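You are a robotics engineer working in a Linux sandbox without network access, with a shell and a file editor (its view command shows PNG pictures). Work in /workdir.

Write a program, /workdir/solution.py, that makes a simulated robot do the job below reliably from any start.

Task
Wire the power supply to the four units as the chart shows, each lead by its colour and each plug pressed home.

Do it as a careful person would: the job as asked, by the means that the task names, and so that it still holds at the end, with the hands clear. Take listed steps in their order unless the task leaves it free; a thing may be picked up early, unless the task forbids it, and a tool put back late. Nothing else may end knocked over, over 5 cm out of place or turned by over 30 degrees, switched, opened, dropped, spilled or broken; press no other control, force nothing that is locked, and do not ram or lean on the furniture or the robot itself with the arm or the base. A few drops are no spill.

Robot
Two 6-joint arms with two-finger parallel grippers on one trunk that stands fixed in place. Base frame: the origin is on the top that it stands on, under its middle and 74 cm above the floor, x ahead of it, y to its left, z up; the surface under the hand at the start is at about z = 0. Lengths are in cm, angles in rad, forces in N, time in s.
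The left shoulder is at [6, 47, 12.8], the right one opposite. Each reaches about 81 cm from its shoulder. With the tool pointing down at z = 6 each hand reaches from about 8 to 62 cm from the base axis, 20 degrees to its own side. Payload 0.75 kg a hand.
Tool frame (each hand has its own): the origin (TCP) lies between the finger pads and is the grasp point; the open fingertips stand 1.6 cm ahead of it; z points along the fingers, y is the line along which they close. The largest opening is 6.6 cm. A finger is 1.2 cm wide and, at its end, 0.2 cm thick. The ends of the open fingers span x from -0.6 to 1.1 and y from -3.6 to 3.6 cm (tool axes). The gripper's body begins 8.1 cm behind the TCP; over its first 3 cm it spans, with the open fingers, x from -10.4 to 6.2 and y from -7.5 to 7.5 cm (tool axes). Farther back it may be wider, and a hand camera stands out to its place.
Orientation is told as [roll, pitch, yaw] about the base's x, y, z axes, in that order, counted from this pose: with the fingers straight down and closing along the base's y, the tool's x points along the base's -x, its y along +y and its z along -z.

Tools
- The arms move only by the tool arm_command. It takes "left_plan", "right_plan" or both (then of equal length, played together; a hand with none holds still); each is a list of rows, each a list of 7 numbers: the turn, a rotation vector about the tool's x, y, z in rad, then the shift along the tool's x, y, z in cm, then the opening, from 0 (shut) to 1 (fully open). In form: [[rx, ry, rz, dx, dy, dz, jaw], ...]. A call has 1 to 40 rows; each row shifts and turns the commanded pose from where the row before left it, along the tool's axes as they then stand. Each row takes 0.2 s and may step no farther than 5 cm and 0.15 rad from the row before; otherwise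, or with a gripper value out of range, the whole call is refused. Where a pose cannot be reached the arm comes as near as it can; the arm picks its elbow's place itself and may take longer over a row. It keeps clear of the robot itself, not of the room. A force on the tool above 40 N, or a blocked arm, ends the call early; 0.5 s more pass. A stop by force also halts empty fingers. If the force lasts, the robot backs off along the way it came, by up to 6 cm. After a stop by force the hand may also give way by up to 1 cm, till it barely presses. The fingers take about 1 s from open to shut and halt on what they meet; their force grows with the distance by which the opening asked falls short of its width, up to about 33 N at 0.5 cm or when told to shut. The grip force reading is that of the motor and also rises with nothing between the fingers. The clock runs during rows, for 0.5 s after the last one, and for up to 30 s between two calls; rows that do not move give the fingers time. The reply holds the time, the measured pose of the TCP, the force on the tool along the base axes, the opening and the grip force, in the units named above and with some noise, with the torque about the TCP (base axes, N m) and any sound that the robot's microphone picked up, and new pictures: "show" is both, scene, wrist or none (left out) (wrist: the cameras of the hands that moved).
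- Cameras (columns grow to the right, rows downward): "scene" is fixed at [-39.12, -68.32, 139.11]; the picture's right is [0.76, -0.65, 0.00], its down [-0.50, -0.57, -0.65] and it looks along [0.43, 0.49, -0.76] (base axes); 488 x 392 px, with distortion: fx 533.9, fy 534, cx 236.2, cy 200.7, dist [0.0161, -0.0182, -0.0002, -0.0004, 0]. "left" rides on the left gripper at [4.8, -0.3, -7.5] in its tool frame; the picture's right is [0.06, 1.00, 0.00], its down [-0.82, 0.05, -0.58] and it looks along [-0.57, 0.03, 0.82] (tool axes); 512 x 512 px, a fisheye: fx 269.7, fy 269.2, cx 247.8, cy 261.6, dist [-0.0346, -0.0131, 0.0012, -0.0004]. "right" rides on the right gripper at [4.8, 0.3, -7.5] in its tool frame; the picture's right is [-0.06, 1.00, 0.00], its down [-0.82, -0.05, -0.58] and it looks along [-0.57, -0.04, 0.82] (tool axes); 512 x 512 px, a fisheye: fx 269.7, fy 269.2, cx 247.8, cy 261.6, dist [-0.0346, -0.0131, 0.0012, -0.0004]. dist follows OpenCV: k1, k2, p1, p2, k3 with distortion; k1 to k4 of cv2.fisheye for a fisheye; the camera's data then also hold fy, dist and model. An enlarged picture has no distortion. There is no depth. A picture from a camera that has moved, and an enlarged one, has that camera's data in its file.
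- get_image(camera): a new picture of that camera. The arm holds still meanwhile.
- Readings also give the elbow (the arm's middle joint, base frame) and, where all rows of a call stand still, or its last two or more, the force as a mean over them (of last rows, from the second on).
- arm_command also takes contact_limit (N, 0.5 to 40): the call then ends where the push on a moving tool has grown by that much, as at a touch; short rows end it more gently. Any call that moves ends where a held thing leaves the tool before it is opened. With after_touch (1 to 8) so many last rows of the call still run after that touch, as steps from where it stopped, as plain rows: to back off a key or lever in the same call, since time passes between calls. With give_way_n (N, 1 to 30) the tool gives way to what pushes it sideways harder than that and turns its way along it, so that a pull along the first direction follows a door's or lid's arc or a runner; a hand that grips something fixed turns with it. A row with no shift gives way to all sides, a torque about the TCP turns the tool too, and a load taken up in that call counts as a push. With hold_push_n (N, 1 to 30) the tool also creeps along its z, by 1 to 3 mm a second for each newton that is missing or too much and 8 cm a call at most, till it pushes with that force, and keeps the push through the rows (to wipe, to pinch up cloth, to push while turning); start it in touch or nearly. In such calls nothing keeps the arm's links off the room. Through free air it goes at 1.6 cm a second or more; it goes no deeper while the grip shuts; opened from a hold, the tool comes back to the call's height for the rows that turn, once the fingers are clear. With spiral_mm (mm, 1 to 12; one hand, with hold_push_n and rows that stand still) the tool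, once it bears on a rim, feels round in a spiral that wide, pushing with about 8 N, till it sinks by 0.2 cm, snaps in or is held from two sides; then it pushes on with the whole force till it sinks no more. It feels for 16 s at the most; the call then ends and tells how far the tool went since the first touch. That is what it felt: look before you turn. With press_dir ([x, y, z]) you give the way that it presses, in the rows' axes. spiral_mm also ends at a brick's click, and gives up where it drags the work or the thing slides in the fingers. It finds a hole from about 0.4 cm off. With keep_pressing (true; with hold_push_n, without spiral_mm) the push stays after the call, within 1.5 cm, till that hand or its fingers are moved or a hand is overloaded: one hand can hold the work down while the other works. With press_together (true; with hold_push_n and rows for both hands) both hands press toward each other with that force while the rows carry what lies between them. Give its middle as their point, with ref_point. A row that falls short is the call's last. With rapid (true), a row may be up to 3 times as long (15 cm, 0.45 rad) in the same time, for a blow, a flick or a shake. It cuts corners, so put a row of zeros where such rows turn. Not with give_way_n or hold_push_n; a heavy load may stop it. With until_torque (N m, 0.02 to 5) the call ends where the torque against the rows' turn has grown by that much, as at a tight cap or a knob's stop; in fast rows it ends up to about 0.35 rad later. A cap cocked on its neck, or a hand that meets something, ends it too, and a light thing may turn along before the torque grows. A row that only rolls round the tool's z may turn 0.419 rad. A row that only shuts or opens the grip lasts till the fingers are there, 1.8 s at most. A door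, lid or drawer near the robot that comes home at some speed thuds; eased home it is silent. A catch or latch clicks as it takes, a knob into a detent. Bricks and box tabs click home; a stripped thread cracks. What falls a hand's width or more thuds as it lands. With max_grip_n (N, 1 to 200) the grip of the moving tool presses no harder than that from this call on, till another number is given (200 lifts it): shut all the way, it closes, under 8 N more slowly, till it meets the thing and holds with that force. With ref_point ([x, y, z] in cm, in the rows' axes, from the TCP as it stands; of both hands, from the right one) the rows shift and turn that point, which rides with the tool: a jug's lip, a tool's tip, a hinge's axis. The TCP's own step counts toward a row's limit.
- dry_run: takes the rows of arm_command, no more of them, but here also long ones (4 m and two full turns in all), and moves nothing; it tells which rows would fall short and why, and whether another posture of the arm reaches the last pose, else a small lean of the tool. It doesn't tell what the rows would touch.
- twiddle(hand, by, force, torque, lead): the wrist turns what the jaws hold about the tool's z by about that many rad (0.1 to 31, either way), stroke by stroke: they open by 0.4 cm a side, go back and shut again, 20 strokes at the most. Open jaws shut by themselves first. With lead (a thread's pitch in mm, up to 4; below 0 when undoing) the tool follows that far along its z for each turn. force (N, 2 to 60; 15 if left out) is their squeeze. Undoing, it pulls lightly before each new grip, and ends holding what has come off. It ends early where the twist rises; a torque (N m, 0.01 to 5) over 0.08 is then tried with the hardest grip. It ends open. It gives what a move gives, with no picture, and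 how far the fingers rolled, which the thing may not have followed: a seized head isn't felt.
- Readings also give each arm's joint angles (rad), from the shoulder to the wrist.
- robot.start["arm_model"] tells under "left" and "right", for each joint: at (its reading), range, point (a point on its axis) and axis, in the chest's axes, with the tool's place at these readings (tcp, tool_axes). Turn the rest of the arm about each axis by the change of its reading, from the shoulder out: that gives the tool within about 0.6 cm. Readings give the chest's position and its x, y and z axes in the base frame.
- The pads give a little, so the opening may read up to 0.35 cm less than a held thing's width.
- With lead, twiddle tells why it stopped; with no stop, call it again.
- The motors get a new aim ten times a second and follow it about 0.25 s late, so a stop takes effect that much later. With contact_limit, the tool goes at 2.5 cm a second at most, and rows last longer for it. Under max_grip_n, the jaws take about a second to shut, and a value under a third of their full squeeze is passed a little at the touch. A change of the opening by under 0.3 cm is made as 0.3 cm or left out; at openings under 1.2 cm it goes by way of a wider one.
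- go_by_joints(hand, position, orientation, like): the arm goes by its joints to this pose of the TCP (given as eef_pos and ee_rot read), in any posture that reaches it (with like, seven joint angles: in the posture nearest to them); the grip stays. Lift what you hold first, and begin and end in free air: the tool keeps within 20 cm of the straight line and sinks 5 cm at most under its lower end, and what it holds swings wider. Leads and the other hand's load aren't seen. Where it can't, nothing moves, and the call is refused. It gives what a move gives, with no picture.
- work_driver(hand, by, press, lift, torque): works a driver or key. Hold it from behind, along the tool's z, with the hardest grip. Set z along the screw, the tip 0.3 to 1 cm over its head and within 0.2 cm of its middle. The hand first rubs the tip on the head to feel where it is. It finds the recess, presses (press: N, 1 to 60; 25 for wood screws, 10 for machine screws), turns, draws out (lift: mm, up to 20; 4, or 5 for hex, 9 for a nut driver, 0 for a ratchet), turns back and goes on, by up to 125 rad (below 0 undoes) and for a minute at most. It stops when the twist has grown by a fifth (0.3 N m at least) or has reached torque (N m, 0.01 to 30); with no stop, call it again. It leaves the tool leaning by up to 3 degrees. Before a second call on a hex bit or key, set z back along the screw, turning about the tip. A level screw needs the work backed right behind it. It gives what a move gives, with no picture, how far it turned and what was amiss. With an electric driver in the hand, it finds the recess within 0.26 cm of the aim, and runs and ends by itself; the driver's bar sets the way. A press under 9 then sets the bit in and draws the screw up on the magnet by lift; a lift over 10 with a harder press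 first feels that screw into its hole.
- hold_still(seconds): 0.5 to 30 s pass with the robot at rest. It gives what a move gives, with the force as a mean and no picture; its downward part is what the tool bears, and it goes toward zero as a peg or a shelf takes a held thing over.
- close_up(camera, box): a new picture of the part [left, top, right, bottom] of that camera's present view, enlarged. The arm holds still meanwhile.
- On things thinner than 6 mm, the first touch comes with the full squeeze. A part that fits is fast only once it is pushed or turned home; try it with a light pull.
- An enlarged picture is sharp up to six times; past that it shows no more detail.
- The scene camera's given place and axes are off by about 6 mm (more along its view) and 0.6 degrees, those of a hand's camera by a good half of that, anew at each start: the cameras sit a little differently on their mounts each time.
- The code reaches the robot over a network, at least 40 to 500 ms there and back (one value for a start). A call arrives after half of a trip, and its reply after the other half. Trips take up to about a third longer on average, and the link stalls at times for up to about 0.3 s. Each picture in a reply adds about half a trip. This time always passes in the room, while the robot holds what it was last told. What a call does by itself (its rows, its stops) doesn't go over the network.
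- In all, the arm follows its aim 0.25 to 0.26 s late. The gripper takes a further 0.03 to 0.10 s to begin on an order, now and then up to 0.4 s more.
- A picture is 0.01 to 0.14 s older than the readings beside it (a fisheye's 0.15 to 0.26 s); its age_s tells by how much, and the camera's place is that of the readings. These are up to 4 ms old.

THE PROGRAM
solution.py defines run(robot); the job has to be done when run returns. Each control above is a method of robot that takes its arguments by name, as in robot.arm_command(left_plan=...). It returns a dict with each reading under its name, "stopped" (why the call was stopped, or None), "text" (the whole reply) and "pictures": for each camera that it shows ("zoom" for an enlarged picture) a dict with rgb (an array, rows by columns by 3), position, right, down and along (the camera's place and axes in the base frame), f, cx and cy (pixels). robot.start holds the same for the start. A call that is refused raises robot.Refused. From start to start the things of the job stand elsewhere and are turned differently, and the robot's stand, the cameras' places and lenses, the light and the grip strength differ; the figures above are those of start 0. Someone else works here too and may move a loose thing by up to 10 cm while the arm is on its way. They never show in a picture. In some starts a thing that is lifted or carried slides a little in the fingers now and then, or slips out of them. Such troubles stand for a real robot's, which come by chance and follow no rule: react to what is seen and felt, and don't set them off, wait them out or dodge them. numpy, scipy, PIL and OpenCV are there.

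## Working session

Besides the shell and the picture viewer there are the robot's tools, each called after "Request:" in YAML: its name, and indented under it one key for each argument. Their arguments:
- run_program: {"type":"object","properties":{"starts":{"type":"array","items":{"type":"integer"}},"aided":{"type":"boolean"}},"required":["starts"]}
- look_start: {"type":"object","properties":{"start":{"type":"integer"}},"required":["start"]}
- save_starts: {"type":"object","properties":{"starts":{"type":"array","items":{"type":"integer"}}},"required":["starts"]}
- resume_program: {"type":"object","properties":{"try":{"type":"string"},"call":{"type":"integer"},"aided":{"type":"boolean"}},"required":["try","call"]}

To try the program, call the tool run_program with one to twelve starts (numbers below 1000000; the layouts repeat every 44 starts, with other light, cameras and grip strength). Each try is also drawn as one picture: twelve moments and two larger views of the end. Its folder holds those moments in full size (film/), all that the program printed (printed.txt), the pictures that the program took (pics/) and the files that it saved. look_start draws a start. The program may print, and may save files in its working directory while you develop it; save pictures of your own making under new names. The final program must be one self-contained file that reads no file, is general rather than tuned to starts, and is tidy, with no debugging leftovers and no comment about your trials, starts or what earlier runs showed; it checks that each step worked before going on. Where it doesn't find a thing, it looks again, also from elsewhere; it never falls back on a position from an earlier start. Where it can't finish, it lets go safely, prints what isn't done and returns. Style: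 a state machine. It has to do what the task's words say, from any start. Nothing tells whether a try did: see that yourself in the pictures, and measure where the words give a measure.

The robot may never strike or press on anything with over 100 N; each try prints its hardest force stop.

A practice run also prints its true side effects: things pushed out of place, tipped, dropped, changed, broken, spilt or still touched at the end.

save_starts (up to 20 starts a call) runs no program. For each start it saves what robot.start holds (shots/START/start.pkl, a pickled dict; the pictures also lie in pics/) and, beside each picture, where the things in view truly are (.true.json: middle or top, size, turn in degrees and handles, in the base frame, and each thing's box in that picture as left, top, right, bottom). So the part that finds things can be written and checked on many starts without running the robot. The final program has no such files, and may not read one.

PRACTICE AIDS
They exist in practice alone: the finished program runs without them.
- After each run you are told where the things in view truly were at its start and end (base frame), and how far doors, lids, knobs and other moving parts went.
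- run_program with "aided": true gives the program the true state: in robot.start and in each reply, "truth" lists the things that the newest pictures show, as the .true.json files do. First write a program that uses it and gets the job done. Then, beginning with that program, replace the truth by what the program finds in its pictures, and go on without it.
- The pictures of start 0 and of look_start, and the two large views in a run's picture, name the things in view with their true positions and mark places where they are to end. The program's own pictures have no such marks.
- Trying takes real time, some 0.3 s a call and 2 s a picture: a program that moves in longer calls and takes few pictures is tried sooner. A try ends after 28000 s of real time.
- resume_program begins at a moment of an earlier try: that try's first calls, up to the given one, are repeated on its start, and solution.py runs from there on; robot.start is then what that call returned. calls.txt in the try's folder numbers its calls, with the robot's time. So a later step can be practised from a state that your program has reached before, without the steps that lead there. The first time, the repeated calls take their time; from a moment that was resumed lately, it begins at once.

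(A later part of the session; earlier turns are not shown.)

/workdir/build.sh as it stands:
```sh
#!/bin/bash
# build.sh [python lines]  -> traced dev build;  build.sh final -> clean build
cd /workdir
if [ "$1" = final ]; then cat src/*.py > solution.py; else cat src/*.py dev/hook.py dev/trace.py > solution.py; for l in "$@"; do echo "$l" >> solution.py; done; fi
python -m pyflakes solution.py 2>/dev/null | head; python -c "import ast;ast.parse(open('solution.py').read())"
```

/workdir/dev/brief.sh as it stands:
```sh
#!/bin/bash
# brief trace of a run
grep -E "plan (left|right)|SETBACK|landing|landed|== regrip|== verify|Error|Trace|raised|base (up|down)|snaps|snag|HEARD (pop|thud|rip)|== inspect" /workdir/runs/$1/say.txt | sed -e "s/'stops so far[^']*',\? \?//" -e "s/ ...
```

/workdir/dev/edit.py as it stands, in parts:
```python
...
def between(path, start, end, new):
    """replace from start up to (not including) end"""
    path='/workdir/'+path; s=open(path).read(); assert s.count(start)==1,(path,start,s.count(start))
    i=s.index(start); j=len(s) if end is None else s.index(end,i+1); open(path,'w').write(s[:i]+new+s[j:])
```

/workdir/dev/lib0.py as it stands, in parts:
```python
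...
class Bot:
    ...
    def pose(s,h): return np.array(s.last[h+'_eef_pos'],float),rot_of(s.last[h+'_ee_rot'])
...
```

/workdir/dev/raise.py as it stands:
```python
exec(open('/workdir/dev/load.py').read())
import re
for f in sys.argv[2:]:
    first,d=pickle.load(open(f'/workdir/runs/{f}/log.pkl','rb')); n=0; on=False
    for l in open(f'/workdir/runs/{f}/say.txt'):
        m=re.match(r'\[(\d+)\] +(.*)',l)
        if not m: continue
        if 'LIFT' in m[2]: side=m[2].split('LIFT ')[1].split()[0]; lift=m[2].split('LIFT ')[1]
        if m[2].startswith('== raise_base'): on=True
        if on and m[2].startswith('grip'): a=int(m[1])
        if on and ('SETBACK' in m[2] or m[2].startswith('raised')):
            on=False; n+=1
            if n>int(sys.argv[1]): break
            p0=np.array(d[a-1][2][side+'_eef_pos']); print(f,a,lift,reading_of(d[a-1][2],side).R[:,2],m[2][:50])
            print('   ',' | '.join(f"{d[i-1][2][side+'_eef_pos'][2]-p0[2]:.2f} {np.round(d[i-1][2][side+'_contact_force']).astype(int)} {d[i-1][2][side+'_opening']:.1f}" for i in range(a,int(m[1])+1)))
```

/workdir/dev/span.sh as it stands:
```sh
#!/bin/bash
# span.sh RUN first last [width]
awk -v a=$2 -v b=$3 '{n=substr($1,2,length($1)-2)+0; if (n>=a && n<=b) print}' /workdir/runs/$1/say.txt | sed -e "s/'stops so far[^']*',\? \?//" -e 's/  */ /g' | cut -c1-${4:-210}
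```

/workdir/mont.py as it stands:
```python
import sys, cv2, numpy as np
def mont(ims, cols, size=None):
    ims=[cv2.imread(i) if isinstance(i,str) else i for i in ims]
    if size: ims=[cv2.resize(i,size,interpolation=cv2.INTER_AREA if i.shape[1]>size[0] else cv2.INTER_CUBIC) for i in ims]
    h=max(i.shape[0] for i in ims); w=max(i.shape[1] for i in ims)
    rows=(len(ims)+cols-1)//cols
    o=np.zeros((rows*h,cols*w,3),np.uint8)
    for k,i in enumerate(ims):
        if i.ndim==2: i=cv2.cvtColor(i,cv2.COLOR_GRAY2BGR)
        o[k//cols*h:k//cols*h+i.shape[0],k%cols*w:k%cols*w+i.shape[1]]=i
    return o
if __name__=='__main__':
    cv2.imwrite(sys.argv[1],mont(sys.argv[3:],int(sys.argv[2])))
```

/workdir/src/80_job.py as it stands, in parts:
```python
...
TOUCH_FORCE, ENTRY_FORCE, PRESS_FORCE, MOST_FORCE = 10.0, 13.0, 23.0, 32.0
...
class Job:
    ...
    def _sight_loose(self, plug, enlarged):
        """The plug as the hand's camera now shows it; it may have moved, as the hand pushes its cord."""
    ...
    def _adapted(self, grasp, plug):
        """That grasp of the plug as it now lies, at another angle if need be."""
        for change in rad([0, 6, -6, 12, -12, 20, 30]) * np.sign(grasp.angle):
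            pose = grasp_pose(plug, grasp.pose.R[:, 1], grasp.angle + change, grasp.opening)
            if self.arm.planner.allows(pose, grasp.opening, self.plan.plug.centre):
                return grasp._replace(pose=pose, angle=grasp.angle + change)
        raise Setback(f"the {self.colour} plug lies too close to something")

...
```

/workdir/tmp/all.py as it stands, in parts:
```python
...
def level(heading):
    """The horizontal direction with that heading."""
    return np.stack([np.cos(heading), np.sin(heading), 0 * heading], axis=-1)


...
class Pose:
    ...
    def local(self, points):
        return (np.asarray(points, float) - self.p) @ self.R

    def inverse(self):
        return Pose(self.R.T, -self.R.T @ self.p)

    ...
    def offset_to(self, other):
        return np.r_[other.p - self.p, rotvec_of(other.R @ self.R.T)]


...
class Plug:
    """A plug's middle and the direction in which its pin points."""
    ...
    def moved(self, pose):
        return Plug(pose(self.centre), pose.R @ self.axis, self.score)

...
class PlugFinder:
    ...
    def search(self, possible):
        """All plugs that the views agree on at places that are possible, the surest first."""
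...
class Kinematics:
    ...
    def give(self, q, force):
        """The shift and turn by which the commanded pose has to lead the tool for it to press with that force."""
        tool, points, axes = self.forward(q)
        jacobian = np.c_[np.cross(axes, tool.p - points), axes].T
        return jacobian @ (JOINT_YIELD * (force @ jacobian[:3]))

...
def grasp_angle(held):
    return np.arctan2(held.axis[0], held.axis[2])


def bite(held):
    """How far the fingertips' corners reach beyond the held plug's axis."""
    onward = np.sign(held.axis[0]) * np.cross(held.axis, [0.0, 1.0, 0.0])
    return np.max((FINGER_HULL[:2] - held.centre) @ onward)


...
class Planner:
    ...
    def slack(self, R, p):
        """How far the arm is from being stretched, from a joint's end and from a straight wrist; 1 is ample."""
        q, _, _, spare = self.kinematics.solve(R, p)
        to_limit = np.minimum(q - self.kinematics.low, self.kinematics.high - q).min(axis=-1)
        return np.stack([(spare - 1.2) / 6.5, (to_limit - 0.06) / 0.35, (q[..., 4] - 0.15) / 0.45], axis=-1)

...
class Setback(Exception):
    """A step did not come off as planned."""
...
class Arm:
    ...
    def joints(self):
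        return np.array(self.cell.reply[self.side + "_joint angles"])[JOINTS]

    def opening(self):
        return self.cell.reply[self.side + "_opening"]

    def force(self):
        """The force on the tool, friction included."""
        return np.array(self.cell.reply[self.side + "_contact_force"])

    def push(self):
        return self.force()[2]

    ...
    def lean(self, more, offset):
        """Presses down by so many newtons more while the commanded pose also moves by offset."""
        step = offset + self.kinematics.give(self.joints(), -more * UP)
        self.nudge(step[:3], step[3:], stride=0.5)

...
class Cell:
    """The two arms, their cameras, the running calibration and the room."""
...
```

```bash
cd /workdir && dev/span.sh 027_start17 202 226 170 | grep -E "loose|picked|SETB|=="| tail -8; dev/span.sh 027_start14 333 350 170 | grep -E "loose|picked|SETB|==" | tail -7;  dev/span.sh 027_start18 545 558 170 | grep -E "loose|picked|SETB|grip" | tail -5; dev/span.sh 027_start13 617 640 170 | grep -E "loose|picked|SETB|grip"
```

```text
[214] loose [19.03 2.18 0.64] ax[-0.92 0.39 -0.07] s0.97 inhand [ 0.05 -0.03 3.02] F 1.1 TRUE [19.1, 2.1, 0.7] y-113 t90 [29.6, 3.0, 6.0] y-68 t1
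[218] loose [18.95 2.56 0.64] ax[-0.98 0.18 -0.12] s0.97 inhand [0.57 0.18 1.23] F -2.1 TRUE [18.8, 2.4, 0.7] y59 t86 [29.6, 3.0, 6.0] y-68 t1
[221] loose [18.97 2.77 0.64] ax[-0.98 0.17 -0.07] s0.97 inhand [0.25 0.34 1.08] F -2.3 TRUE [18.9, 2.6, 0.7] y28 t88 [29.6, 3.0, 6.0] y-68 t1
[223] picked 1.15 [0.25 0.34 1.08] ax[ 0.92 -0.07 0.4 ] s0.97
[223] == carry yellow t=338 wall=1038
[223] !! SETBACK carry the yellow plug cannot be seated as it is held []
[223] == recover yellow t=338 wall=1038
[225] == relay yellow t=341 wall=1049
[343] loose [ 5.26 -13.65 0.64] ax[-0.96 -0.29 -0.04] s0.96 inhand [ 0.16 -0.03 1.41] F 2.4 TRUE [8.1, -0.3, 0.7] y51 t90 [5.3, -13.6, 0.7] y106 t90
[346] loose [ 5.41 -13.7 0.64] ax[-0.97 -0.26 -0.02] s0.96 inhand [-0.01 0.31 1.36] F 1.9 TRUE [8.1, -0.3, 0.7] y51 t90 [5.4, -13.7, 0.7] y105 t90
[348] picked 1.08 [-0.01 0.31 1.36] ax[0.87 0.03 0.49] s0.96
[348] == carry red t=614 wall=1975
[348] !! SETBACK carry the red plug cannot be seated as it is held []
[348] == recover red t=614 wall=1977
[350] == relay red t=620 wall=2000
[548] loose [ 8.91 -17.44 0.64] ax[-0.97 -0.24 -0.05] s0.97 inhand [ 0.13 -0. 9.06] F 4.7 TRUE [19.2, -4.8, 0.7] y22 t90 [8.9, -17.5, 0.7] y102 t90
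[550] loose [ 8.85 -17.41 0.64] ax[-0.97 -0.25 -0.07] s0.97 inhand [ 0.42 -0.33 4.31] F 1.0 TRUE [19.2, -4.8, 0.7] y22 t90 [8.9, -17.5, 0.7] y102 t90
[555] loose [ 8.84 -17.32 0.64] ax[-0.98 -0.21 -0.01] s0.97 inhand [0.04 0.29 1.75] F 2.7 TRUE [19.2, -4.8, 0.7] y22 t90 [8.9, -17.5, 0.7] y102 t90
[556] grip 0.0 0.99 [ 10.02 -16.76 1.84]
[557] !! SETBACK pick the left arm was stopped ['stopped in row 2 (left hand): the held thing left the tool; the commanded pose is now the measured one']
[619] loose [ 32.7 -12.61 0.73] ax[-0.75 -0.53 -0.4 ] s0.95 inhand [-0.26 0.02 8.45] F 3.9 TRUE [41.5, -2.7, 6.0] y-159 t3 [33.1, -12.5, 1.1] y132 t67
[621] loose [ 32.68 -12.5 0.64] ax[-0.66 -0.73 -0.19] s0.95 inhand [-0.01 0.23 4.93] F 3.3 TRUE [41.5, -2.7, 6.0] y-159 t3 [33.1, -12.5, 1.1] y132 t67
[626] loose [ 32.6 -12.48 0.64] ax[-0.58 -0.81 -0.01] s0.89 inhand [0.18 0.31 2.42] F 6.9 TRUE [41.5, -2.7, 6.0] y-159 t3 [33.1, -12.5, 1.1] y132 t67
[629] loose [ 32.6 -12.43 0.45] ax[-0.71 -0.65 -0.27] s0.88 inhand [0.07 0.14 2.52] F 9.3 TRUE [41.5, -2.7, 6.0] y-159 t3 [33.1, -12.5, 1.1] y132 t67
[632] loose [ 32.62 -12.43 0.51] ax[-0.72 -0.6 -0.34] s0.88 inhand [0.16 0.11 2.24] F 12.9 TRUE [41.5, -2.7, 6.0] y-159 t3 [33.1, -12.5, 1.1] y132 t67
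[635] loose [ 32.75 -12.57 0.79] ax[-0.72 -0.59 -0.37] s0.90 inhand [0.26 0.15 1.92] F 19.6 TRUE [41.5, -2.7, 6.0] y-159 t3 [33.1, -12.5, 1.1] y132 t67
[638] loose [ 32.89 -12. 0.72] ax[-0.73 -0.57 -0.37] s0.82 inhand [-0.29 0.23 2.16] F 20.8 TRUE [41.5, -2.7, 6.0] y-159 t3 [33.1, -12.5, 1.1] y132 t67
[638] !! SETBACK pick the fingers meet something beside the green plug []
[640] grip 2.6 2.52 [ 33.85 -13.35 2.22]
```

```bash
cd /workdir && grep -n -A2 "^FINGER_HULL" src/*.py; cat > dev/bites.py <<'E'
exec(open('/workdir/dev/load.py').read())
import re
vec=lambda s:np.array(s.split(),float)
rows=[]
for f in sys.argv[1:]:
    L=[(int(m[1]),m[2]) for m in (re.match(r'\[(\d+)\] +(.*)',l) for l in open(f'/workdir/{f}/say.txt')) if m]
    for k,(n,t) in enumerate(L):
        m=re.match(r'picked ([\d.]+) \[(.*?)\] ax\[(.*?)\]',t)
        if not m: continue
        held=Plug(vec(m[2]),vec(m[3]))
        F=float(re.search(r' F (\S+)',next(b for a,b in L[k::-1] if b.startswith('loose')))[1])
        end=next((j for j in range(k,len(L)) if L[j][1].startswith('== choose')),len(L)-1)
        seg=[b for a,b in L[k:end]]
        if not any(b.startswith('== insert') for b in seg): continue
        rows.append((bite(held),float(m[1]),F,any('HEARD snap' in b for b in seg),L[end][0]-n,np.degrees(grasp_angle(held))))
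a=np.array(rows,float)
for lo,hi in ((0,.4),(.4,.5),(.5,.6),(.6,.7),(.7,.8),(.8,2)):
    s=a[(a[:,0]>=lo)&(a[:,0]<hi)]
    if len(s): print(lo,hi,len(s),'open',np.percentile(s[:,1],[0,20,50]),'F',np.percentile(s[:,2],[20,50,80]),'snap',s[:,3].mean().round(2),'calls',np.percentile(s[:,4],[50,90]))
E
python dev/bites.py runs/02[257]_start*
```

```text
src/20_view.py:6:FINGER_HULL = np.array([(-0.6, -0.03, 1.65), (0.8, -0.03, 1.65), (0.8, 0.2, 1.65), (-0.6, 0.2, 1.65),
src/20_view.py-7-                        (2.35, 0.45, -4.3), (2.4, 2.55, -4.3), (-2.8, 0.45, -4.6), (2.2, 2.9, -5.0),
src/20_view.py-8-                        (-2.0, 0.7, -7.2), (1.8, 0.7, -7.2), (1.8, 2.9, -7.2)])
0 0.4 7 open [1.07 1.11 1.15] F [1.76 3.4  5.38] snap 0.57 calls [22.  60.6]
0.4 0.5 23 open [1.12 1.15 1.15] F [-0.26  3.7   5.06] snap 0.57 calls [31.  82.8]
0.5 0.6 31 open [1.12 1.14 1.15] F [0.  3.5 4.9] snap 0.61 calls [27. 92.]
0.6 0.7 52 open [1.12 1.14 1.15] F [-1.66  3.65  4.78] snap 0.54 calls [28.5 77. ]
0.7 0.8 55 open [1.12 1.15 1.15] F [0.98 3.6  4.72] snap 0.45 calls [27.  57.4]
0.8 2 50 open [1.14 1.15 1.15] F [0.48 2.85 4.72] snap 0.42 calls [24.  42.5]
```

```bash
cd /workdir && python - <<'E'
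exec(open('dev/edit.py').read())
between('src/80_job.py','''    def _reach_round(self):''','''            if pressing:
                raise Setback(f"the fingers meet''','''    def _is_round(self, plug, grasp, slack):
        """Whether the fingers stand round the plug as in that grasp, and deep enough, give or take the slack."""
        tool, deepest = self.arm.tool(), min(bite(plug.moved(grasp.pose.inverse())), 0.65)
        enough = max((1.7 - 3 * slack) * deepest, 0.0 if self.plan.socket is None else 0.34)
        ahead, aside, _ = np.abs(grasp.pose.local(tool.p))
        return ahead < slack and aside < 0.5 and norm(grasp.pose.offset_to(tool)[3:]) < 0.4 * slack \\
            and bite(plug.moved(tool.inverse())) > enough

    def _reach_round(self):
        """Steers the open fingers round the planned plug by sight, the more slowly if it moves; returns the plug."""
        arm, plug, grasp = self.arm, self.plan.plug, self.plan.grasp
        gap, strayed = APPROACH, False
        for stage in range(9):
            before, plug = plug, self._sight_loose(plug, enlarged=gap <= 0)
            grasp = self._adapted(grasp, plug)
            off, pressing = grasp.pose.local(arm.tool().p), arm.push() > 2 * TOUCH_FORCE
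            strayed |= stage > 1 and norm((plug.centre - before.centre)[:2]) > 0.4
            if gap <= 0 and self._is_round(plug, grasp, 0.45 if stage > 4 or pressing or strayed else 0.3):
                return plug
''')
E
cat dev/hook.py; grep -n "STOP" dev/trace.py; ./build.sh "RESUME=('027_start5',30)" "STOP['calls']=75"
```

```text
import pickle, time as _time
np.set_printoptions(precision=2, suppress=True, linewidth=170)
LOG = []
def say(*a):
    with open('say.txt', 'a') as f: print(f'[{len(LOG)}]', *a, file=f)
class Logged:
    def __init__(s, robot):
        s._r = robot; s.start = robot.start; s.Refused = robot.Refused; s.truth = robot.start.get('truth', []); s.first = s._pack(robot.start)
    def _pack(s, rep):
        rep = dict(rep)
        rep['pictures'] = {c: dict(p, rgb=cv2.imencode('.png', p['rgb'])[1]) for c, p in rep.get('pictures', {}).items()}
        return rep
    def __getattr__(s, name):
        def call(**kw):
            rep = getattr(s._r, name)(**kw)
            if rep.get('truth'): s.truth = rep['truth']
            LOG.append((name, kw, s._pack(rep)))
            return rep
        return call
    def save(s): pickle.dump((s.first, LOG), open('log.pkl', 'wb'))
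    def things(s, name): return [t for t in s.truth if t['name'] == name]
def extra(rep): return [l for l in rep['text'].split('\n') if not l.startswith(('left_', 'right_', 'chest', 't:', 'left joints', 'right joints'))]
4:STOP = dict(seated=99, state=None, calls=10**9)
32:        if name == STOP['state'] or name == 'choose_lead' and len(job.confirmed) >= STOP['seated'] or len(LOG) > STOP['calls']: raise Halt
```

Request:
resume_program:
  try: "027_start5"
  call: 30
  aided: true

```text
start 5: the program ran to its end; ended at 188 s after 79 calls; force stops 0; side effects: rack red a is still touched; picture: runs/029_start5/film.png
truly, at the start (base frame, cm): red lead middle [25.1, -0.5, 0.3]; red plug middle [16.0, 0.1, 0.7], turned 100.0 degrees; red plug middle [16.7, -4.0, 0.7], turned 99.0 degrees; blue lead middle [32.4, 45.5, 0.3]; blue plug middle [23.3, 46.5, 0.7], turned 98.0 degrees; blue plug middle [23.9, 42.3, 0.7], turned 98.0 degrees; yellow lead middle [37.6, 33.2, 0.3]; yellow plug middle [28.8, 35.5, 0.7], turned 89.0 degrees; yellow plug middle [28.7, 31.3, 0.7], turned 89.0 degrees; green lead middle [38.9, -16.1, 0.3]; green plug middle [29.8, -15.2, 0.7], turned 98.0 degrees; green plug middle [30.3, -19.4, 0.7], turned 98.0 degrees; head cover middle [31.2, -52.1, 6.7], turned -89.0 degrees; new temperature probe middle [33.0, -31.9, 2.8], turned -89.0 degrees; probe holder middle [33.0, -31.9, 1.2], turned -89.0 degrees; steamer head leaflet middle [63.1, -52.0, 13.3], turned -89.0 degrees
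truly, at the end (base frame, cm): red lead middle [20.8, 10.7, 8.5]; red plug middle [29.8, 10.1, 9.4], turned -141.0 degrees; red plug middle [10.5, 17.2, 1.1], turned 71.0 degrees; blue lead middle [32.4, 45.5, 0.3]; blue plug middle [23.3, 46.5, 0.7], turned 98.0 degrees; blue plug middle [23.9, 42.3, 0.7], turned 98.0 degrees; yellow lead middle [37.6, 33.2, 0.3]; yellow plug middle [28.8, 35.5, 0.7], turned 89.0 degrees; yellow plug middle [28.7, 31.3, 0.7], turned 89.0 degrees; green lead middle [38.9, -16.1, 0.3]; machine base middle [34.1, 13.3, 2.3], turned -89.0 degrees; wiring chart middle [57.4, 7.6, 13.3], turned -89.0 degrees; probe holder middle [33.0, -31.9, 1.2], turned -89.0 degrees
```

```bash
cd /workdir && dev/brief.sh 029_start5; python dev/raise.py 2 029_start5 | cut -c1-400; ./build.sh "RESUME=('027_start13',30)" "STOP['calls']=70"
```

```text
[11] plan right 90 cost 3.8 red [15.95 0.17 0.68] [ 6.12 -16.33 0.64] LIFT left [-9.9 -7.9 5. ]
[44] raised [ 0.93 -0.71 1.71] [-4.3, 4.9, -25.1] 5.62
[45] base up [([34.2, 13.4, 3.0], -89.0, 5)] TRUE [15.9, -0.5, 2.9] y100 t91 [16.7, -4.1, 0.7] y99 t90
[57] base down [([34.1, 13.3, 2.3], -89.0, 0)] TRUE [6.4, -16.2, 0.7] y135 t86 [5.2, -13.4, 0.7] y93 t90
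[61] plan right 58 cost 6.5 red [ 6.27 -15.85 1.24] LAMP 
[78] landing [13.22 13.2 0.64] cs 121 bearing 170
[79] landed TRUE [29.8, 10.1, 9.4] y-141 t2 [10.5, 17.2, 1.1] y71 t65
[79] wall 290
029_start5 33 left [-9.9 -7.9  5. ] [-0.03 -0.   -1.  ] raised [ 0.93 -0.71  1.71] [-4.3, 4.9, -25.1] 5.62
    0.00 [1 1 4] 5.6 | 0.00 [ -2  -1 -12] 5.6 | 0.01 [ -2   4 -16] 5.6 | 0.02 [ -4   4 -18] 5.6 | 0.05 [ -2   2 -20] 5.6 | 0.17 [ -4   5 -23] 5.6 | 0.20 [ -3   3 -27] 5.6 | 0.36 [ -2   4 -24] 5.6 | 0.63 [ -4   6 -26] 5.6 | 0.96 [ -4   5 -25] 5.6 | 1.34 [ -4   5 -26] 5.6 | 1.66 [ -4   5 -25] 5.6
```

Request:
resume_program:
  try: "027_start13"
  call: 30
  aided: true

```text
start 13: the program ran to its end; ended at 189 s after 85 calls; force stops 0; side effects: rack red lamp is still touched; picture: runs/030_start13/film.png
truly, at the start (base frame, cm): red lead middle [41.5, -7.6, 0.3]; red plug middle [32.6, -9.6, 0.7], turned 116.0 degrees; red plug middle [34.4, -13.4, 0.7], turned 116.0 degrees; blue lead middle [51.9, 36.5, 0.3]; blue plug middle [42.8, 36.2, 0.7], turned 106.0 degrees; blue plug middle [43.9, 32.1, 0.7], turned 106.0 degrees; yellow lead middle [37.9, 25.7, 0.3]; yellow plug middle [32.3, 33.0, 0.7], turned 51.0 degrees; yellow plug middle [29.7, 29.7, 0.7], turned 51.0 degrees; green lead middle [38.5, -26.4, 0.3]; green plug middle [30.8, -21.4, 0.7], turned 70.0 degrees; green plug middle [29.3, -25.3, 0.7], turned 70.0 degrees; machine base middle [38.7, 7.4, 2.3], turned -96.0 degrees; wiring chart middle [62.5, -1.1, 13.3], turned -100.0 degrees; new temperature probe middle [32.4, -37.6, 2.8], turned -96.0 degrees; probe holder middle [32.4, -37.6, 1.2], turned -96.0 degrees
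truly, at the end (base frame, cm): red lead middle [41.6, -7.6, 1.0]; red plug middle [33.0, -9.2, 0.7], turned 116.0 degrees; red plug middle [33.8, -12.2, 3.4], turned 109.0 degrees; blue lead middle [51.9, 36.5, 0.3]; blue plug middle [42.8, 36.2, 0.7], turned 106.0 degrees; blue plug middle [43.9, 32.1, 0.7], turned 106.0 degrees; yellow lead middle [37.9, 25.7, 0.3]; yellow plug middle [32.3, 33.0, 0.7], turned 51.0 degrees; yellow plug middle [29.7, 29.7, 0.7], turned 51.0 degrees; green lead middle [38.5, -26.4, 0.3]; green plug middle [30.8, -21.4, 0.7], turned 70.0 degrees; green plug middle [29.3, -25.3, 0.7], turned 70.0 degrees; machine base middle [38.8, 7.3, 2.3], turned -95.0 degrees; new temperature probe middle [32.4, -37.6, 2.8], turned -96.0 degrees; probe holder middle [32.4, -37.6, 1.2], turned -96.0 degrees; wiring chart middle [62.5, -1.1, 13.3], turned -100.0 degrees
RAISE_BASE: the left arm was stopped
```

```bash
cd /workdir && dev/brief.sh 030_start13; python dev/raise.py 2 030_start13 | cut -c1-500; ./build.sh "RESUME=('027_start7',132)" "STOP['seated']=2"
```

```text
[12] plan right 105 cost 9.2 red [ 34.31 -13.76 0.63] [ 18.96 -17.98 0.64] LIFT left [ 9.9 -2.44 4.94]
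[49] !! SETBACK raise_base the left arm was stopped ['stopped in row 4 (left hand): the held thing left the tool; the commanded pose is now the measur
[56] base down [([38.8, 7.3, 2.3], -95.0, 0)] TRUE [33.0, -9.2, 0.7] y116 t90 [33.8, -12.3, 0.7] y108 t90
[67] plan right -70 cost 11.2 red [ 33.73 -12.54 0.59] [ 19.35 -17.43 0.64] LIFT left [ 9.9 -2.44 4.94]
[85] wall 281
030_start13 42 left [ 9.9  -2.44  4.94] [ 0.39 -0.02 -0.92] !! SETBACK raise_base the left arm was stopped ['s
    0.00 [-3  1  7] 5.6 | 0.00 [ -5  12 -14] 5.6 | 0.07 [ -6  14 -21] 5.6 | 0.07 [ -2   4 -22] 5.6 | 0.41 [ -2   1 -23] 5.6 | 0.44 [ -2   2 -26] 5.6 | 0.93 [  6 -17 -17] 5.6 | 5.08 [ 4 -7  2] 0.0
```

Request:
resume_program:
  try: "027_start7"
  call: 132
  aided: true

```text
start 7: the program ran to its end; ended at 264 s after 37 calls; force stops 0; side effects: none; picture: runs/031_start7/film.png
truly, at the start (base frame, cm): red lead middle [43.7, 1.3, 0.3]; red plug middle [35.5, 3.0, 0.7], turned 97.0 degrees; red plug middle [36.0, -1.1, 0.7], turned 97.0 degrees; blue lead middle [41.4, 50.6, 0.3]; blue plug middle [32.8, 53.7, 0.7], turned 83.0 degrees; blue plug middle [32.3, 49.6, 0.7], turned 83.0 degrees; yellow lead middle [21.6, 36.2, 0.3]; yellow plug middle [13.0, 33.7, 0.7], turned 114.0 degrees; yellow plug middle [14.7, 29.9, 0.7], turned 114.0 degrees; green lead middle [35.3, -12.0, 0.3]; green plug middle [26.6, -9.1, 0.7], turned 85.0 degrees; green plug middle [26.2, -13.2, 0.7], turned 85.0 degrees; head cover middle [27.6, -45.7, 6.7], turned -89.0 degrees; steamer head leaflet middle [59.5, -45.2, 13.3], turned -89.0 degrees; new temperature probe middle [29.1, -25.4, 2.8], turned -89.0 degrees; probe holder middle [29.1, -25.4, 1.2], turned -89.0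 degrees
truly, at the end (base frame, cm): red lead middle [43.7, 1.3, 0.3]; red plug middle [35.5, 3.0, 0.7], turned 97.0 degrees; red plug middle [36.0, -1.1, 0.7], turned 97.0 degrees; blue lead middle [41.4, 50.6, 0.3]; blue plug middle [32.8, 53.7, 0.7], turned 83.0 degrees; blue plug middle [32.3, 49.6, 0.7], turned 83.0 degrees; yellow lead middle [31.9, 12.0, 10.6]; yellow plug middle [34.6, 17.0, 6.0], turned 144.0 degrees; yellow plug middle [25.3, 10.3, 6.0], turned -37.0 degrees; green lead middle [35.3, -12.0, 0.3]; green plug middle [26.6, -9.1, 0.7], turned 85.0 degrees; green plug middle [26.2, -13.2, 0.7], turned 85.0 degrees; machine base middle [29.3, 20.3, 2.3], turned -89.0 degrees; wiring chart middle [57.1, 11.5, 13.3], turned -90.0 degrees; head cover middle [27.6, -45.7, 6.7], turned -89.0 degrees; new temperature probe middle [29.1, -25.4, 2.8], turned -89.0 degrees
```

```bash
cd /workdir && grep -n -B1 -A4 "^BLOCKS\|^FEET\|^COLUMNS" src/30_base.py | head -24; ./build.sh "RESUME=('027_start13',30)" "STOP['calls']=110"
```

```text
6-TOP = 4.6
7:COLUMNS = np.array([-9.9, -3.3, 3.3, 9.9])
8-SUPPLY_ROW, UNIT_ROW = 5.5, -3.9
9-SOCKETS = np.array([(x, y, TOP) for y in (SUPPLY_ROW, UNIT_ROW) for x in COLUMNS])
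10-SOCKET_NAMES = ["A", "B", "C", "D", "PUMP", "BRUSH", "LAMP", "HEATER"]
11-UNIT_LABEL_HEIGHTS = [1.16, 0.96, 1.18, 0.82]
12:BLOCKS = np.array([[(-13.5, 2.5, 0.7), (13.5, 9.0, TOP)], [(-14.2, -9.8, 0.7), (14.2, 9.8, 1.1)]]
13-                  + [[(x - 2.7, -8.7, 0.7), (x + 2.7, -1.3, TOP)] for x in COLUMNS])
14:FEET, FOOT_RADIUS = np.array([(x, y, 0.0) for x in (-12.5, 12.5) for y in (-8.1, 8.1)]), 0.9
15-FACE_LOW, FACE_HIGH = np.array([-15.0, -10.5]), np.array([15.0, 10.5])
16-FINE, COARSE = 20, 6
17-LETTER_WIDTHS = dict(zip("ABCDEHLMOPRSTUVWY24 ", (72, 72, 72, 72, 67, 72, 61, 83, 78, 67, 72, 67, 61, 72, 67, 94,
18-                                                  67, 56, 56, 28)))
```

Request:
resume_program:
  try: "027_start13"
  call: 30
  aided: true

```text
start 13: the program ran to its end; ended at 226 s after 112 calls; force stops 0; side effects: none; picture: runs/032_start13/film.png
truly, at the start (base frame, cm): red lead middle [41.5, -7.6, 0.3]; red plug middle [32.6, -9.6, 0.7], turned 116.0 degrees; red plug middle [34.4, -13.4, 0.7], turned 116.0 degrees; blue lead middle [51.9, 36.5, 0.3]; blue plug middle [42.8, 36.2, 0.7], turned 106.0 degrees; blue plug middle [43.9, 32.1, 0.7], turned 106.0 degrees; yellow lead middle [37.9, 25.7, 0.3]; yellow plug middle [32.3, 33.0, 0.7], turned 51.0 degrees; yellow plug middle [29.7, 29.7, 0.7], turned 51.0 degrees; green lead middle [38.5, -26.4, 0.3]; green plug middle [30.8, -21.4, 0.7], turned 70.0 degrees; green plug middle [29.3, -25.3, 0.7], turned 70.0 degrees; machine base middle [38.7, 7.4, 2.3], turned -96.0 degrees; wiring chart middle [62.5, -1.1, 13.3], turned -100.0 degrees; new temperature probe middle [32.4, -37.6, 2.8], turned -96.0 degrees; probe holder middle [32.4, -37.6, 1.2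], turned -96.0 degrees
truly, at the end (base frame, cm): red lead middle [42.4, -8.0, 0.3]; red plug middle [33.6, -8.3, 0.7], turned 107.0 degrees; red plug middle [34.2, -12.6, 0.7], turned 107.0 degrees; blue lead middle [51.9, 36.5, 0.3]; blue plug middle [42.8, 36.2, 0.7], turned 106.0 degrees; blue plug middle [43.9, 32.1, 0.7], turned 106.0 degrees; yellow lead middle [37.9, 25.7, 0.3]; yellow plug middle [32.3, 33.0, 0.7], turned 51.0 degrees; yellow plug middle [29.7, 29.7, 0.7], turned 51.0 degrees; green lead middle [38.5, -26.4, 0.3]; green plug middle [30.8, -21.4, 0.7], turned 70.0 degrees; green plug middle [29.3, -25.3, 0.7], turned 70.0 degrees; machine base middle [39.6, 6.8, 2.5], turned -92.0 degrees; new temperature probe middle [32.4, -37.6, 2.8], turned -96.0 degrees; probe holder middle [32.4, -37.6, 1.2], turned -96.0 degrees; wiring chart middle [62.5, -1.1, 13.3], turned -100.0 degrees
RAISE_BASE: the left arm was stopped
RAISE_BASE: the left arm was stopped
```

```bash
cd /workdir && dev/brief.sh 032_start13; python dev/raise.py 2 032_start13 | cut -c1-500
```

```text
[12] plan right 105 cost 9.1 red [ 34.35 -13.77 0.67] [ 19. -17.98 0.64] LIFT left [ 9.9 -2.44 4.94]
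[51] !! SETBACK raise_base the left arm was stopped ['stopped in row 4 (left hand): the held thing left the tool; the commanded pose is now the measur
[58] base down [([39.2, 7.0, 2.3], -94.0, 0)] TRUE [34.1, -8.5, 0.7] y117 t92 [34.7, -13.0, 0.7] y114 t90
[69] plan right 90 cost 9.8 red [ 34.55 -13.38 0.68] [ 20.47 -16.74 0.64] LIFT left [ 9.9 -2.74 4.77]
[108] !! SETBACK raise_base the left arm was stopped ['stopped in row 2 (left hand): the held thing left the tool; the commanded pose is now the measu
[112] wall 387
032_start13 42 left [ 9.9  -2.44  4.94] [ 0.39 -0.02 -0.92] !! SETBACK raise_base the left arm was stopped ['s
    0.00 [-3  4  4] 5.6 | 0.00 [ -6  16 -16] 5.6 | 0.04 [ -3   5 -19] 5.6 | 0.34 [ -7  15 -22] 5.6 | 0.35 [ -1  -2 -22] 5.6 | 0.42 [  1  -5 -24] 5.6 | 0.92 [  3  -7 -24] 5.6 | 1.20 [  0   0 -28] 5.6 | 1.31 [ 10 -24 -25] 5.6 | 6.88 [ 1 -3  1] 0.0
032_start13 99 left [ 9.9  -2.74  4.77] [ 0.68 -0.04 -0.73] !! SETBACK raise_base the left arm was stopped ['s
    0.00 [-3 10  5] 5.6 | 0.01 [ -5  19 -16] 5.6 | 0.02 [ -3   1 -17] 5.6 | 0.25 [ -4  10 -20] 5.6 | 0.41 [ -2   0 -23] 5.6 | 0.69 [  0  -8 -22] 5.6 | 0.74 [  0  -9 -26] 5.6 | 1.17 [  0  -4 -28] 5.6 | 1.22 [  0  -7 -28] 5.6 | 7.20 [ 1 -3  1] 0.0
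```

```bash
cd /workdir && sed -n 1,45p dev/trace.py | cut -c1-260; cat > dev/x_heave.py <<'E'
def run(robot):
    cell=Cell(robot); a=cell.arms['left']; ims=[]
    def peek(tag):
        r=robot.get_image(camera='left'); b=[t for t in r['truth'] if t['name']=='machine base']
        im=r['pictures']['left']['rgb'][130:330,100:400,::-1].copy(); ims.append(cv2.resize(im,(420,280)))
        print(tag,np.round(a.tool().p-start.p,2),np.round(np.degrees(start.offset_to(a.tool())[3:]),1),a.force(),cell.reply['left_moment'],a.opening(),[(t['centre'],t['tilt']) for t in b])
    start=a.tool(); peek('start')
    axis=level(rad(-96+90+180))
    twist=np.r_[np.cross(axis,start.p-np.array([38.7,7.4,0])-12.5*level(rad(84))),axis]; twist/=twist[2]
    print(np.round(twist,3))
    more,rise=20.,0.
    try:
      for k in range(14):
        before,aside=a.tool().p,a.force()*[1,1,0]
        relief=a.kinematics.give(a.joints(),0.3*aside*(norm(aside)>8))
        a.lean(-more,twist*rise+relief+(k==0)*np.r_[0,0,0,axis*LEAD])
        peek(k)
        if a.tool().p[2]>start.p[2]+1.45: break
        rise=np.clip(a.tool().p[2]-before[2],0,.3); more=6-15*rise
      for k in range(2):
        cell.reply=robot.hold_still(seconds=8); peek('held')
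    except Setback as e: print(e)
    while len(ims)%4: ims.append(0*ims[0])
    cv2.imwrite('rep.png',np.vstack([np.hstack(ims[i:i+4]) for i in range(0,len(ims),4)]))
E
(cat src/*.py dev/x_heave.py; echo "LEAD=0.0") > solution.py; tail -3 runs/032_start13/calls.txt; head -2 runs/032_start13/calls.txt
```

```text
# dev tracing
STOP = dict(seated=99, state=None, calls=10**9)
class Halt(BaseException): pass
def _wrap(cls, name, after=None, before=None):
    f = getattr(cls, name)
    def g(self, *a, **k):
        if before: before(self, *a, **k)
        r = f(self, *a, **k)
        if after: after(self, r, *a, **k)
        return r
    setattr(cls, name, g)
def P(pl): return f'{pl.centre} ax{pl.axis} s{pl.score:.2f}'
def tr(job, colour=None):
    c = colour or job.colour
    return 'TRUE ' + ' '.join(f"{t['centre']} y{t['yaw']:.0f} t{t['tilt']}" for t in job.cell.robot.things(f'{c} plug')) if job.cell.robot.truth else ''
def snapshot(job, name):
    robot = job.cell.robot; reply = job.cell.reply
    job.cell.robot = None; job.cell.reply = {k: v for k, v in reply.items() if k != 'pictures'}
    keep = dict(calls=len(LOG) + OFFSET[0], state=name, x=job.calibration.x.copy(), cov=job.calibration.cov.copy(), wiring=job.wiring, colour=job.colour,
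                chart=None if job.room.chart is None else (job.room.chart.R, job.room.chart.p), seated=dict(job.room.seated),
                loose={c: [(p.centre, p.axis, p.score) for p in v] for c, v in job.room.loose.items()}, hints=copy.deepcopy(job.hints), unchecked=list(job.unchecked), unhooked=set(job.unhooked), confirmed=set(job.confirmed), side=job.arm and job.arm.side,
                aims={s: (a.aim.R, a.aim.p, a.aim_is_sure, a.jaw) for s, a in job.cell.arms.items()})
    job.cell.robot, job.cell.reply = robot, reply
    SNAPS.append(keep)
SNAPS = []; OFFSET = [0]; T0 = _time.time()
def _state(name):
    def before(job):
        say(f"== {name} {job.colour} t={job.cell.reply['t']:.0f} wall={_time.time()-T0:.0f}")
        if name == 'choose_lead': snapshot(job, name)
        if name == STOP['state'] or name == 'choose_lead' and len(job.confirmed) >= STOP['seated'] or len(LOG) > STOP['calls']: raise Halt
    f = getattr(Job, name)
    def g(job):
        before(job)
        try: return f(job)
        except Exception as e:
            say('!! SETBACK', name, e, extra(job.cell.reply)); raise
    setattr(Job, name, g)
for _s in State: _state(_s.name.lower())
_wrap(Job, 'calibrate', lambda j, r: say('cal', np.degrees(j.calibration.x[:6]), j.calibration.x[6:9], np.degrees(j.calibration.x[12:18]), j.calibration.x[18:21], j.calibration.x[24:], [round(j.calibration.doubt(s), 2) for s in SIDES]))
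_wrap(Job, 'read_chart', lambda j, r: say('chart', j.room.chart.p, j.wiring))
_wrap(Cell, 'look', lambda c, v, arm: say('look', arm.side, 'marks', v.marks, 'tool', arm.tool().p, 'resid', (arm.reckoning(v)(c.room.socket(5)) - c.room.socket(5))))
_wrap(Job, '_note_plugs', lambda j, r, views: [say('  note', c, [P(p) for p in j.room.loose[c]], len(r[c]), tr(j, c)) for c in HUES if j.room.loose[c] or c == j.colour])
def show_plan(j, r):
140 223.0 s arm_command
141 224.1 s arm_command
142 225.6 s arm_command
1 3.3 s arm_command
2 5.7 s arm_command
```

Request:
resume_program:
  try: "032_start13"
  call: 72
  aided: true

```text
start 13: the program crashed; ended at 128 s after 0 calls; force stops 0; side effects: rack base is still touched; rack red lamp is still touched; picture: runs/033_start13/film.png
truly, at the start (base frame, cm): red lead middle [41.5, -7.6, 0.3]; red plug middle [32.6, -9.6, 0.7], turned 116.0 degrees; red plug middle [34.4, -13.4, 0.7], turned 116.0 degrees; blue lead middle [51.9, 36.5, 0.3]; blue plug middle [42.8, 36.2, 0.7], turned 106.0 degrees; blue plug middle [43.9, 32.1, 0.7], turned 106.0 degrees; yellow lead middle [37.9, 25.7, 0.3]; yellow plug middle [32.3, 33.0, 0.7], turned 51.0 degrees; yellow plug middle [29.7, 29.7, 0.7], turned 51.0 degrees; green lead middle [38.5, -26.4, 0.3]; green plug middle [30.8, -21.4, 0.7], turned 70.0 degrees; green plug middle [29.3, -25.3, 0.7], turned 70.0 degrees; machine base middle [38.7, 7.4, 2.3], turned -96.0 degrees; wiring chart middle [62.5, -1.1, 13.3], turned -100.0 degrees; new temperature probe middle [32.4, -37.6, 2.8], turned -96.0 degrees; probe holder middle [32.4, -37.6, 1.2], turned -96.0 degrees
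truly, at the end (base frame, cm): red lead middle [41.3, -8.0, 0.8]; red plug middle [32.6, -9.5, 0.7], turned 116.0 degrees; red plug middle [33.9, -13.9, 2.7], turned 117.0 degrees; blue lead middle [51.9, 36.5, 0.3]; blue plug middle [42.8, 36.2, 0.7], turned 106.0 degrees; blue plug middle [43.9, 32.1, 0.7], turned 106.0 degrees; yellow lead middle [37.9, 25.7, 0.3]; yellow plug middle [32.3, 33.0, 0.7], turned 51.0 degrees; yellow plug middle [29.7, 29.7, 0.7], turned 51.0 degrees; green lead middle [38.5, -26.4, 0.3]; green plug middle [30.8, -21.4, 0.7], turned 70.0 degrees; green plug middle [29.3, -25.3, 0.7], turned 70.0 degrees; machine base middle [38.7, 7.4, 2.3], turned -96.0 degrees; probe holder middle [32.4, -37.6, 1.2], turned -96.0 degrees; wiring chart middle [62.5, -1.1, 13.3], turned -100.0 degrees; head cover middle [28.3, -57.5, 6.7], turned -96.0 degrees
Traceback (most recent call last):
  File "solution.py", line 2653, in run
    cell=Cell(robot); a=cell.arms['left']; ims=[]
  File "solution.py", line 1838, in __init__
    mounts = {side: reading_of(start, side).inverse() @ View(start["pictures"][side]).pose for side in SIDES}
                                                             ~~~~~~~~~~~~~~~~~^^^^^^
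KeyError: 'left'
```

View /workdir/runs/033_start13/rep.png

```text
The path /workdir/runs/033_start13/rep.png does not exist. Please provide a valid path.
```

```bash
cd /workdir && sed -i "s/^    cell=Cell(robot); a=/    robot.start={**pickle.load(open('\/workdir\/runs\/027_start13\/log.pkl','rb'))[0],**robot.start}; robot.start['pictures']={s:robot.get_image(camera=s)['pictures'][s] for s in SIDES}\n    cell=Cell(robot); cell.arms['left'].jaw=0; a=/" dev/x_heave.py && (cat src/*.py dev/x_heave.py; echo "import pickle; LEAD=0.0") > solution.py
```

```text
(no output)
```

Request:
resume_program:
  try: "032_start13"
  call: 72
  aided: true

```text
start 13: the program ran to its end; ended at 143 s after 20 calls; force stops 1, the hardest at 40 N; side effects: rack base is still touched; rack red lamp is still touched; picture: runs/034_start13/film.png
truly, at the start (base frame, cm): red lead middle [41.5, -7.6, 0.3]; red plug middle [32.6, -9.6, 0.7], turned 116.0 degrees; red plug middle [34.4, -13.4, 0.7], turned 116.0 degrees; blue lead middle [51.9, 36.5, 0.3]; blue plug middle [42.8, 36.2, 0.7], turned 106.0 degrees; blue plug middle [43.9, 32.1, 0.7], turned 106.0 degrees; yellow lead middle [37.9, 25.7, 0.3]; yellow plug middle [32.3, 33.0, 0.7], turned 51.0 degrees; yellow plug middle [29.7, 29.7, 0.7], turned 51.0 degrees; green lead middle [38.5, -26.4, 0.3]; green plug middle [30.8, -21.4, 0.7], turned 70.0 degrees; green plug middle [29.3, -25.3, 0.7], turned 70.0 degrees; machine base middle [38.7, 7.4, 2.3], turned -96.0 degrees; wiring chart middle [62.5, -1.1, 13.3], turned -100.0 degrees; new temperature probe middle [32.4, -37.6, 2.8], turned -96.0 degrees; probe holder middle [32.4, -37.6, 1.2], turned -96.0 degrees
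truly, at the end (base frame, cm): red lead middle [42.2, -8.7, 0.9]; red plug middle [33.5, -8.2, 0.7], turned 103.0 degrees; red plug middle [34.0, -13.8, 2.8], turned 117.0 degrees; blue lead middle [51.9, 36.5, 0.3]; blue plug middle [42.8, 36.2, 0.7], turned 106.0 degrees; blue plug middle [43.9, 32.1, 0.7], turned 106.0 degrees; yellow lead middle [37.9, 25.7, 0.3]; yellow plug middle [32.3, 33.0, 0.7], turned 51.0 degrees; yellow plug middle [29.7, 29.7, 0.7], turned 51.0 degrees; green lead middle [38.5, -26.4, 0.3]; green plug middle [30.8, -21.4, 0.7], turned 70.0 degrees; green plug middle [29.3, -25.3, 0.7], turned 70.0 degrees; machine base middle [39.5, 6.8, 2.5], turned -92.0 degrees; probe holder middle [32.4, -37.6, 1.2], turned -96.0 degrees; wiring chart middle [62.5, -1.1, 13.3], turned -100.0 degrees; head cover middle [28.3, -57.5, 6.7], turned -96.0 degrees
start [0. 0. 0.] [0. 0. 0.] [-2.5  3.7  3.8] [0.62, 0.01, 0.28] 5.58 [([38.7, 7.4, 2.3], 0)]
[ 0.024  0.23   1.    -0.044  0.005  0.   ]
0 [ 0.01 -0.   -0.  ] [ 0.1 -0.   0. ] [ -5.9  16.5 -18.2] [-0.33, 0.06, -0.2] 5.58 [([38.7, 7.4, 2.3], 0)]
1 [-0.01  0.02  0.01] [ 0.2 -0.   0.1] [ -4.1   7.1 -19.6] [-0.4, 0.14, -0.18] 5.58 [([38.7, 7.5, 2.3], 0)]
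2 [-0.04  0.07  0.23] [0.4 0.1 0.2] [ -1.7   2.5 -19.1] [0.1, 0.21, -0.05] 5.62 [([38.7, 7.5, 2.4], 0)]
3 [0.   0.05 0.23] [0.2 0.1 0.4] [ -0.4  -2.1 -23.5] [0.16, -0.02, 0.03] 5.58 [([38.7, 7.5, 2.4], 0)]
4 [ 0.25 -0.06  0.42] [-0.5 -0.1  0.9] [ -1.9  -0.4 -24.8] [-0.2, 0.14, 0.02] 5.58 [([38.8, 7.4, 2.5], 1)]
5 [ 0.37 -0.12  0.47] [-0.8 -0.3  1.1] [ -0.7  -3.5 -28.8] [-0.34, 0.18, 0.05] 5.58 [([38.9, 7.3, 2.5], 1)]
6 [ 0.61 -0.24  0.58] [-1.4 -0.5  1.5] [  8.4 -23.9 -27.3] [0.46, 0.33, 0.45] 5.62 [([39.1, 7.2, 2.6], 1)]
7 [ 1.08 -0.44  0.99] [-2.5 -1.   2.1] [  5.6 -13.8 -29.2] [0.41, 0.34, 0.65] 5.62 [([39.3, 7.1, 2.7], 2)]
the left arm was stopped
```

```bash
cd /workdir && sed -i "s/0.3\*aside\*(norm(aside)>8)/0.6*aside/; s/^    print(np.round(twist,3))/    tool,points,axes=a.kinematics.forward(a.joints()); J=np.c_[np.cross(axes,tool.p-points),axes].T; out=np.r_[unit((tool.p-points[0])*[1,1,0]),0,0,0]; twist=twist-out*np.linalg.solve(J,twist)[2]\/np.linalg.solve(J,out)[2]; print(np.round(twist,3))/" dev/x_heave.py && (cat src/*.py dev/x_heave.py; echo "import pickle; LEAD=0.0") > solution.py
```

```text
(no output)
```

Request:
resume_program:
  try: "032_start13"
  call: 72
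  aided: true

```text
start 13: the program ran to its end; ended at 144 s after 20 calls; force stops 0; side effects: rack red lamp is still touched; picture: runs/035_start13/film.png
truly, at the start (base frame, cm): red lead middle [41.5, -7.6, 0.3]; red plug middle [32.6, -9.6, 0.7], turned 116.0 degrees; red plug middle [34.4, -13.4, 0.7], turned 116.0 degrees; blue lead middle [51.9, 36.5, 0.3]; blue plug middle [42.8, 36.2, 0.7], turned 106.0 degrees; blue plug middle [43.9, 32.1, 0.7], turned 106.0 degrees; yellow lead middle [37.9, 25.7, 0.3]; yellow plug middle [32.3, 33.0, 0.7], turned 51.0 degrees; yellow plug middle [29.7, 29.7, 0.7], turned 51.0 degrees; green lead middle [38.5, -26.4, 0.3]; green plug middle [30.8, -21.4, 0.7], turned 70.0 degrees; green plug middle [29.3, -25.3, 0.7], turned 70.0 degrees; machine base middle [38.7, 7.4, 2.3], turned -96.0 degrees; wiring chart middle [62.5, -1.1, 13.3], turned -100.0 degrees; new temperature probe middle [32.4, -37.6, 2.8], turned -96.0 degrees; probe holder middle [32.4, -37.6, 1.2], turned -96.0 degrees
truly, at the end (base frame, cm): red lead middle [42.1, -8.7, 0.9]; red plug middle [33.3, -8.1, 0.7], turned 102.0 degrees; red plug middle [34.0, -13.8, 2.8], turned 117.0 degrees; blue lead middle [51.9, 36.5, 0.3]; blue plug middle [42.8, 36.2, 0.7], turned 106.0 degrees; blue plug middle [43.9, 32.1, 0.7], turned 106.0 degrees; yellow lead middle [37.9, 25.7, 0.3]; yellow plug middle [32.3, 33.0, 0.7], turned 51.0 degrees; yellow plug middle [29.7, 29.7, 0.7], turned 51.0 degrees; green lead middle [38.5, -26.4, 0.3]; green plug middle [30.8, -21.4, 0.7], turned 70.0 degrees; green plug middle [29.3, -25.3, 0.7], turned 70.0 degrees; machine base middle [39.4, 6.8, 2.5], turned -93.0 degrees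; probe holder middle [32.4, -37.6, 1.2], turned -96.0 degrees; wiring chart middle [62.5, -1.1, 13.3], turned -100.0 degrees; head cover middle [28.3, -57.5, 6.7], turned -96.0 degrees
start [0. 0. 0.] [0. 0. 0.] [-2.5  3.7  3.8] [0.62, 0.01, 0.28] 5.58 [([38.7, 7.4, 2.3], 0)]
[ 0.384 -0.38   1.    -0.044  0.005  0.   ]
0 [-0.03  0.02  0.01] [ 0.2 -0.  -0. ] [ -0.7   3.8 -14.9] [0.19, 0.37, 0.02] 5.58 [([38.7, 7.5, 2.3], 0)]
1 [-0.05  0.05  0.09] [ 0.3  0.1 -0. ] [ -7.8  14.7 -19.7] [-0.47, -0.1, -0.24] 5.58 [([38.7, 7.5, 2.3], 0)]
2 [-0.08  0.07  0.1 ] [0.4 0.1 0. ] [  4.9 -13.9 -19.3] [-0.37, 0.07, -0.22] 5.58 [([38.6, 7.5, 2.3], 0)]
3 [ 0.42 -0.12  0.69] [-0.7 -0.2  1.3] [  1.2  -0.9 -20.6] [-0.02, 0.31, 0.12] 5.62 [([38.9, 7.3, 2.6], 1)]
4 [ 0.55 -0.18  0.76] [-1.2 -0.3  1.5] [ -4.6  10.6 -24.9] [-0.28, -0.09, 0.06] 5.58 [([39.0, 7.3, 2.7], 2)]
5 [ 0.62 -0.18  0.91] [-1.2 -0.3  1.6] [ -2.4   2.8 -27. ] [-0.39, -0.25, 0.0] 5.62 [([39.0, 7.3, 2.7], 2)]
6 [ 0.62 -0.18  0.91] [-1.2 -0.3  1.6] [  1.8  -5.8 -27.1] [0.18, 0.02, 0.19] 5.58 [([39.0, 7.3, 2.7], 2)]
7 [ 1.07 -0.34  1.38] [-2.2 -0.6  2.6] [  2.4  -7.2 -26.4] [0.08, 0.24, 0.52] 5.62 [([39.3, 7.1, 3.0], 3)]
the left arm was stopped
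```

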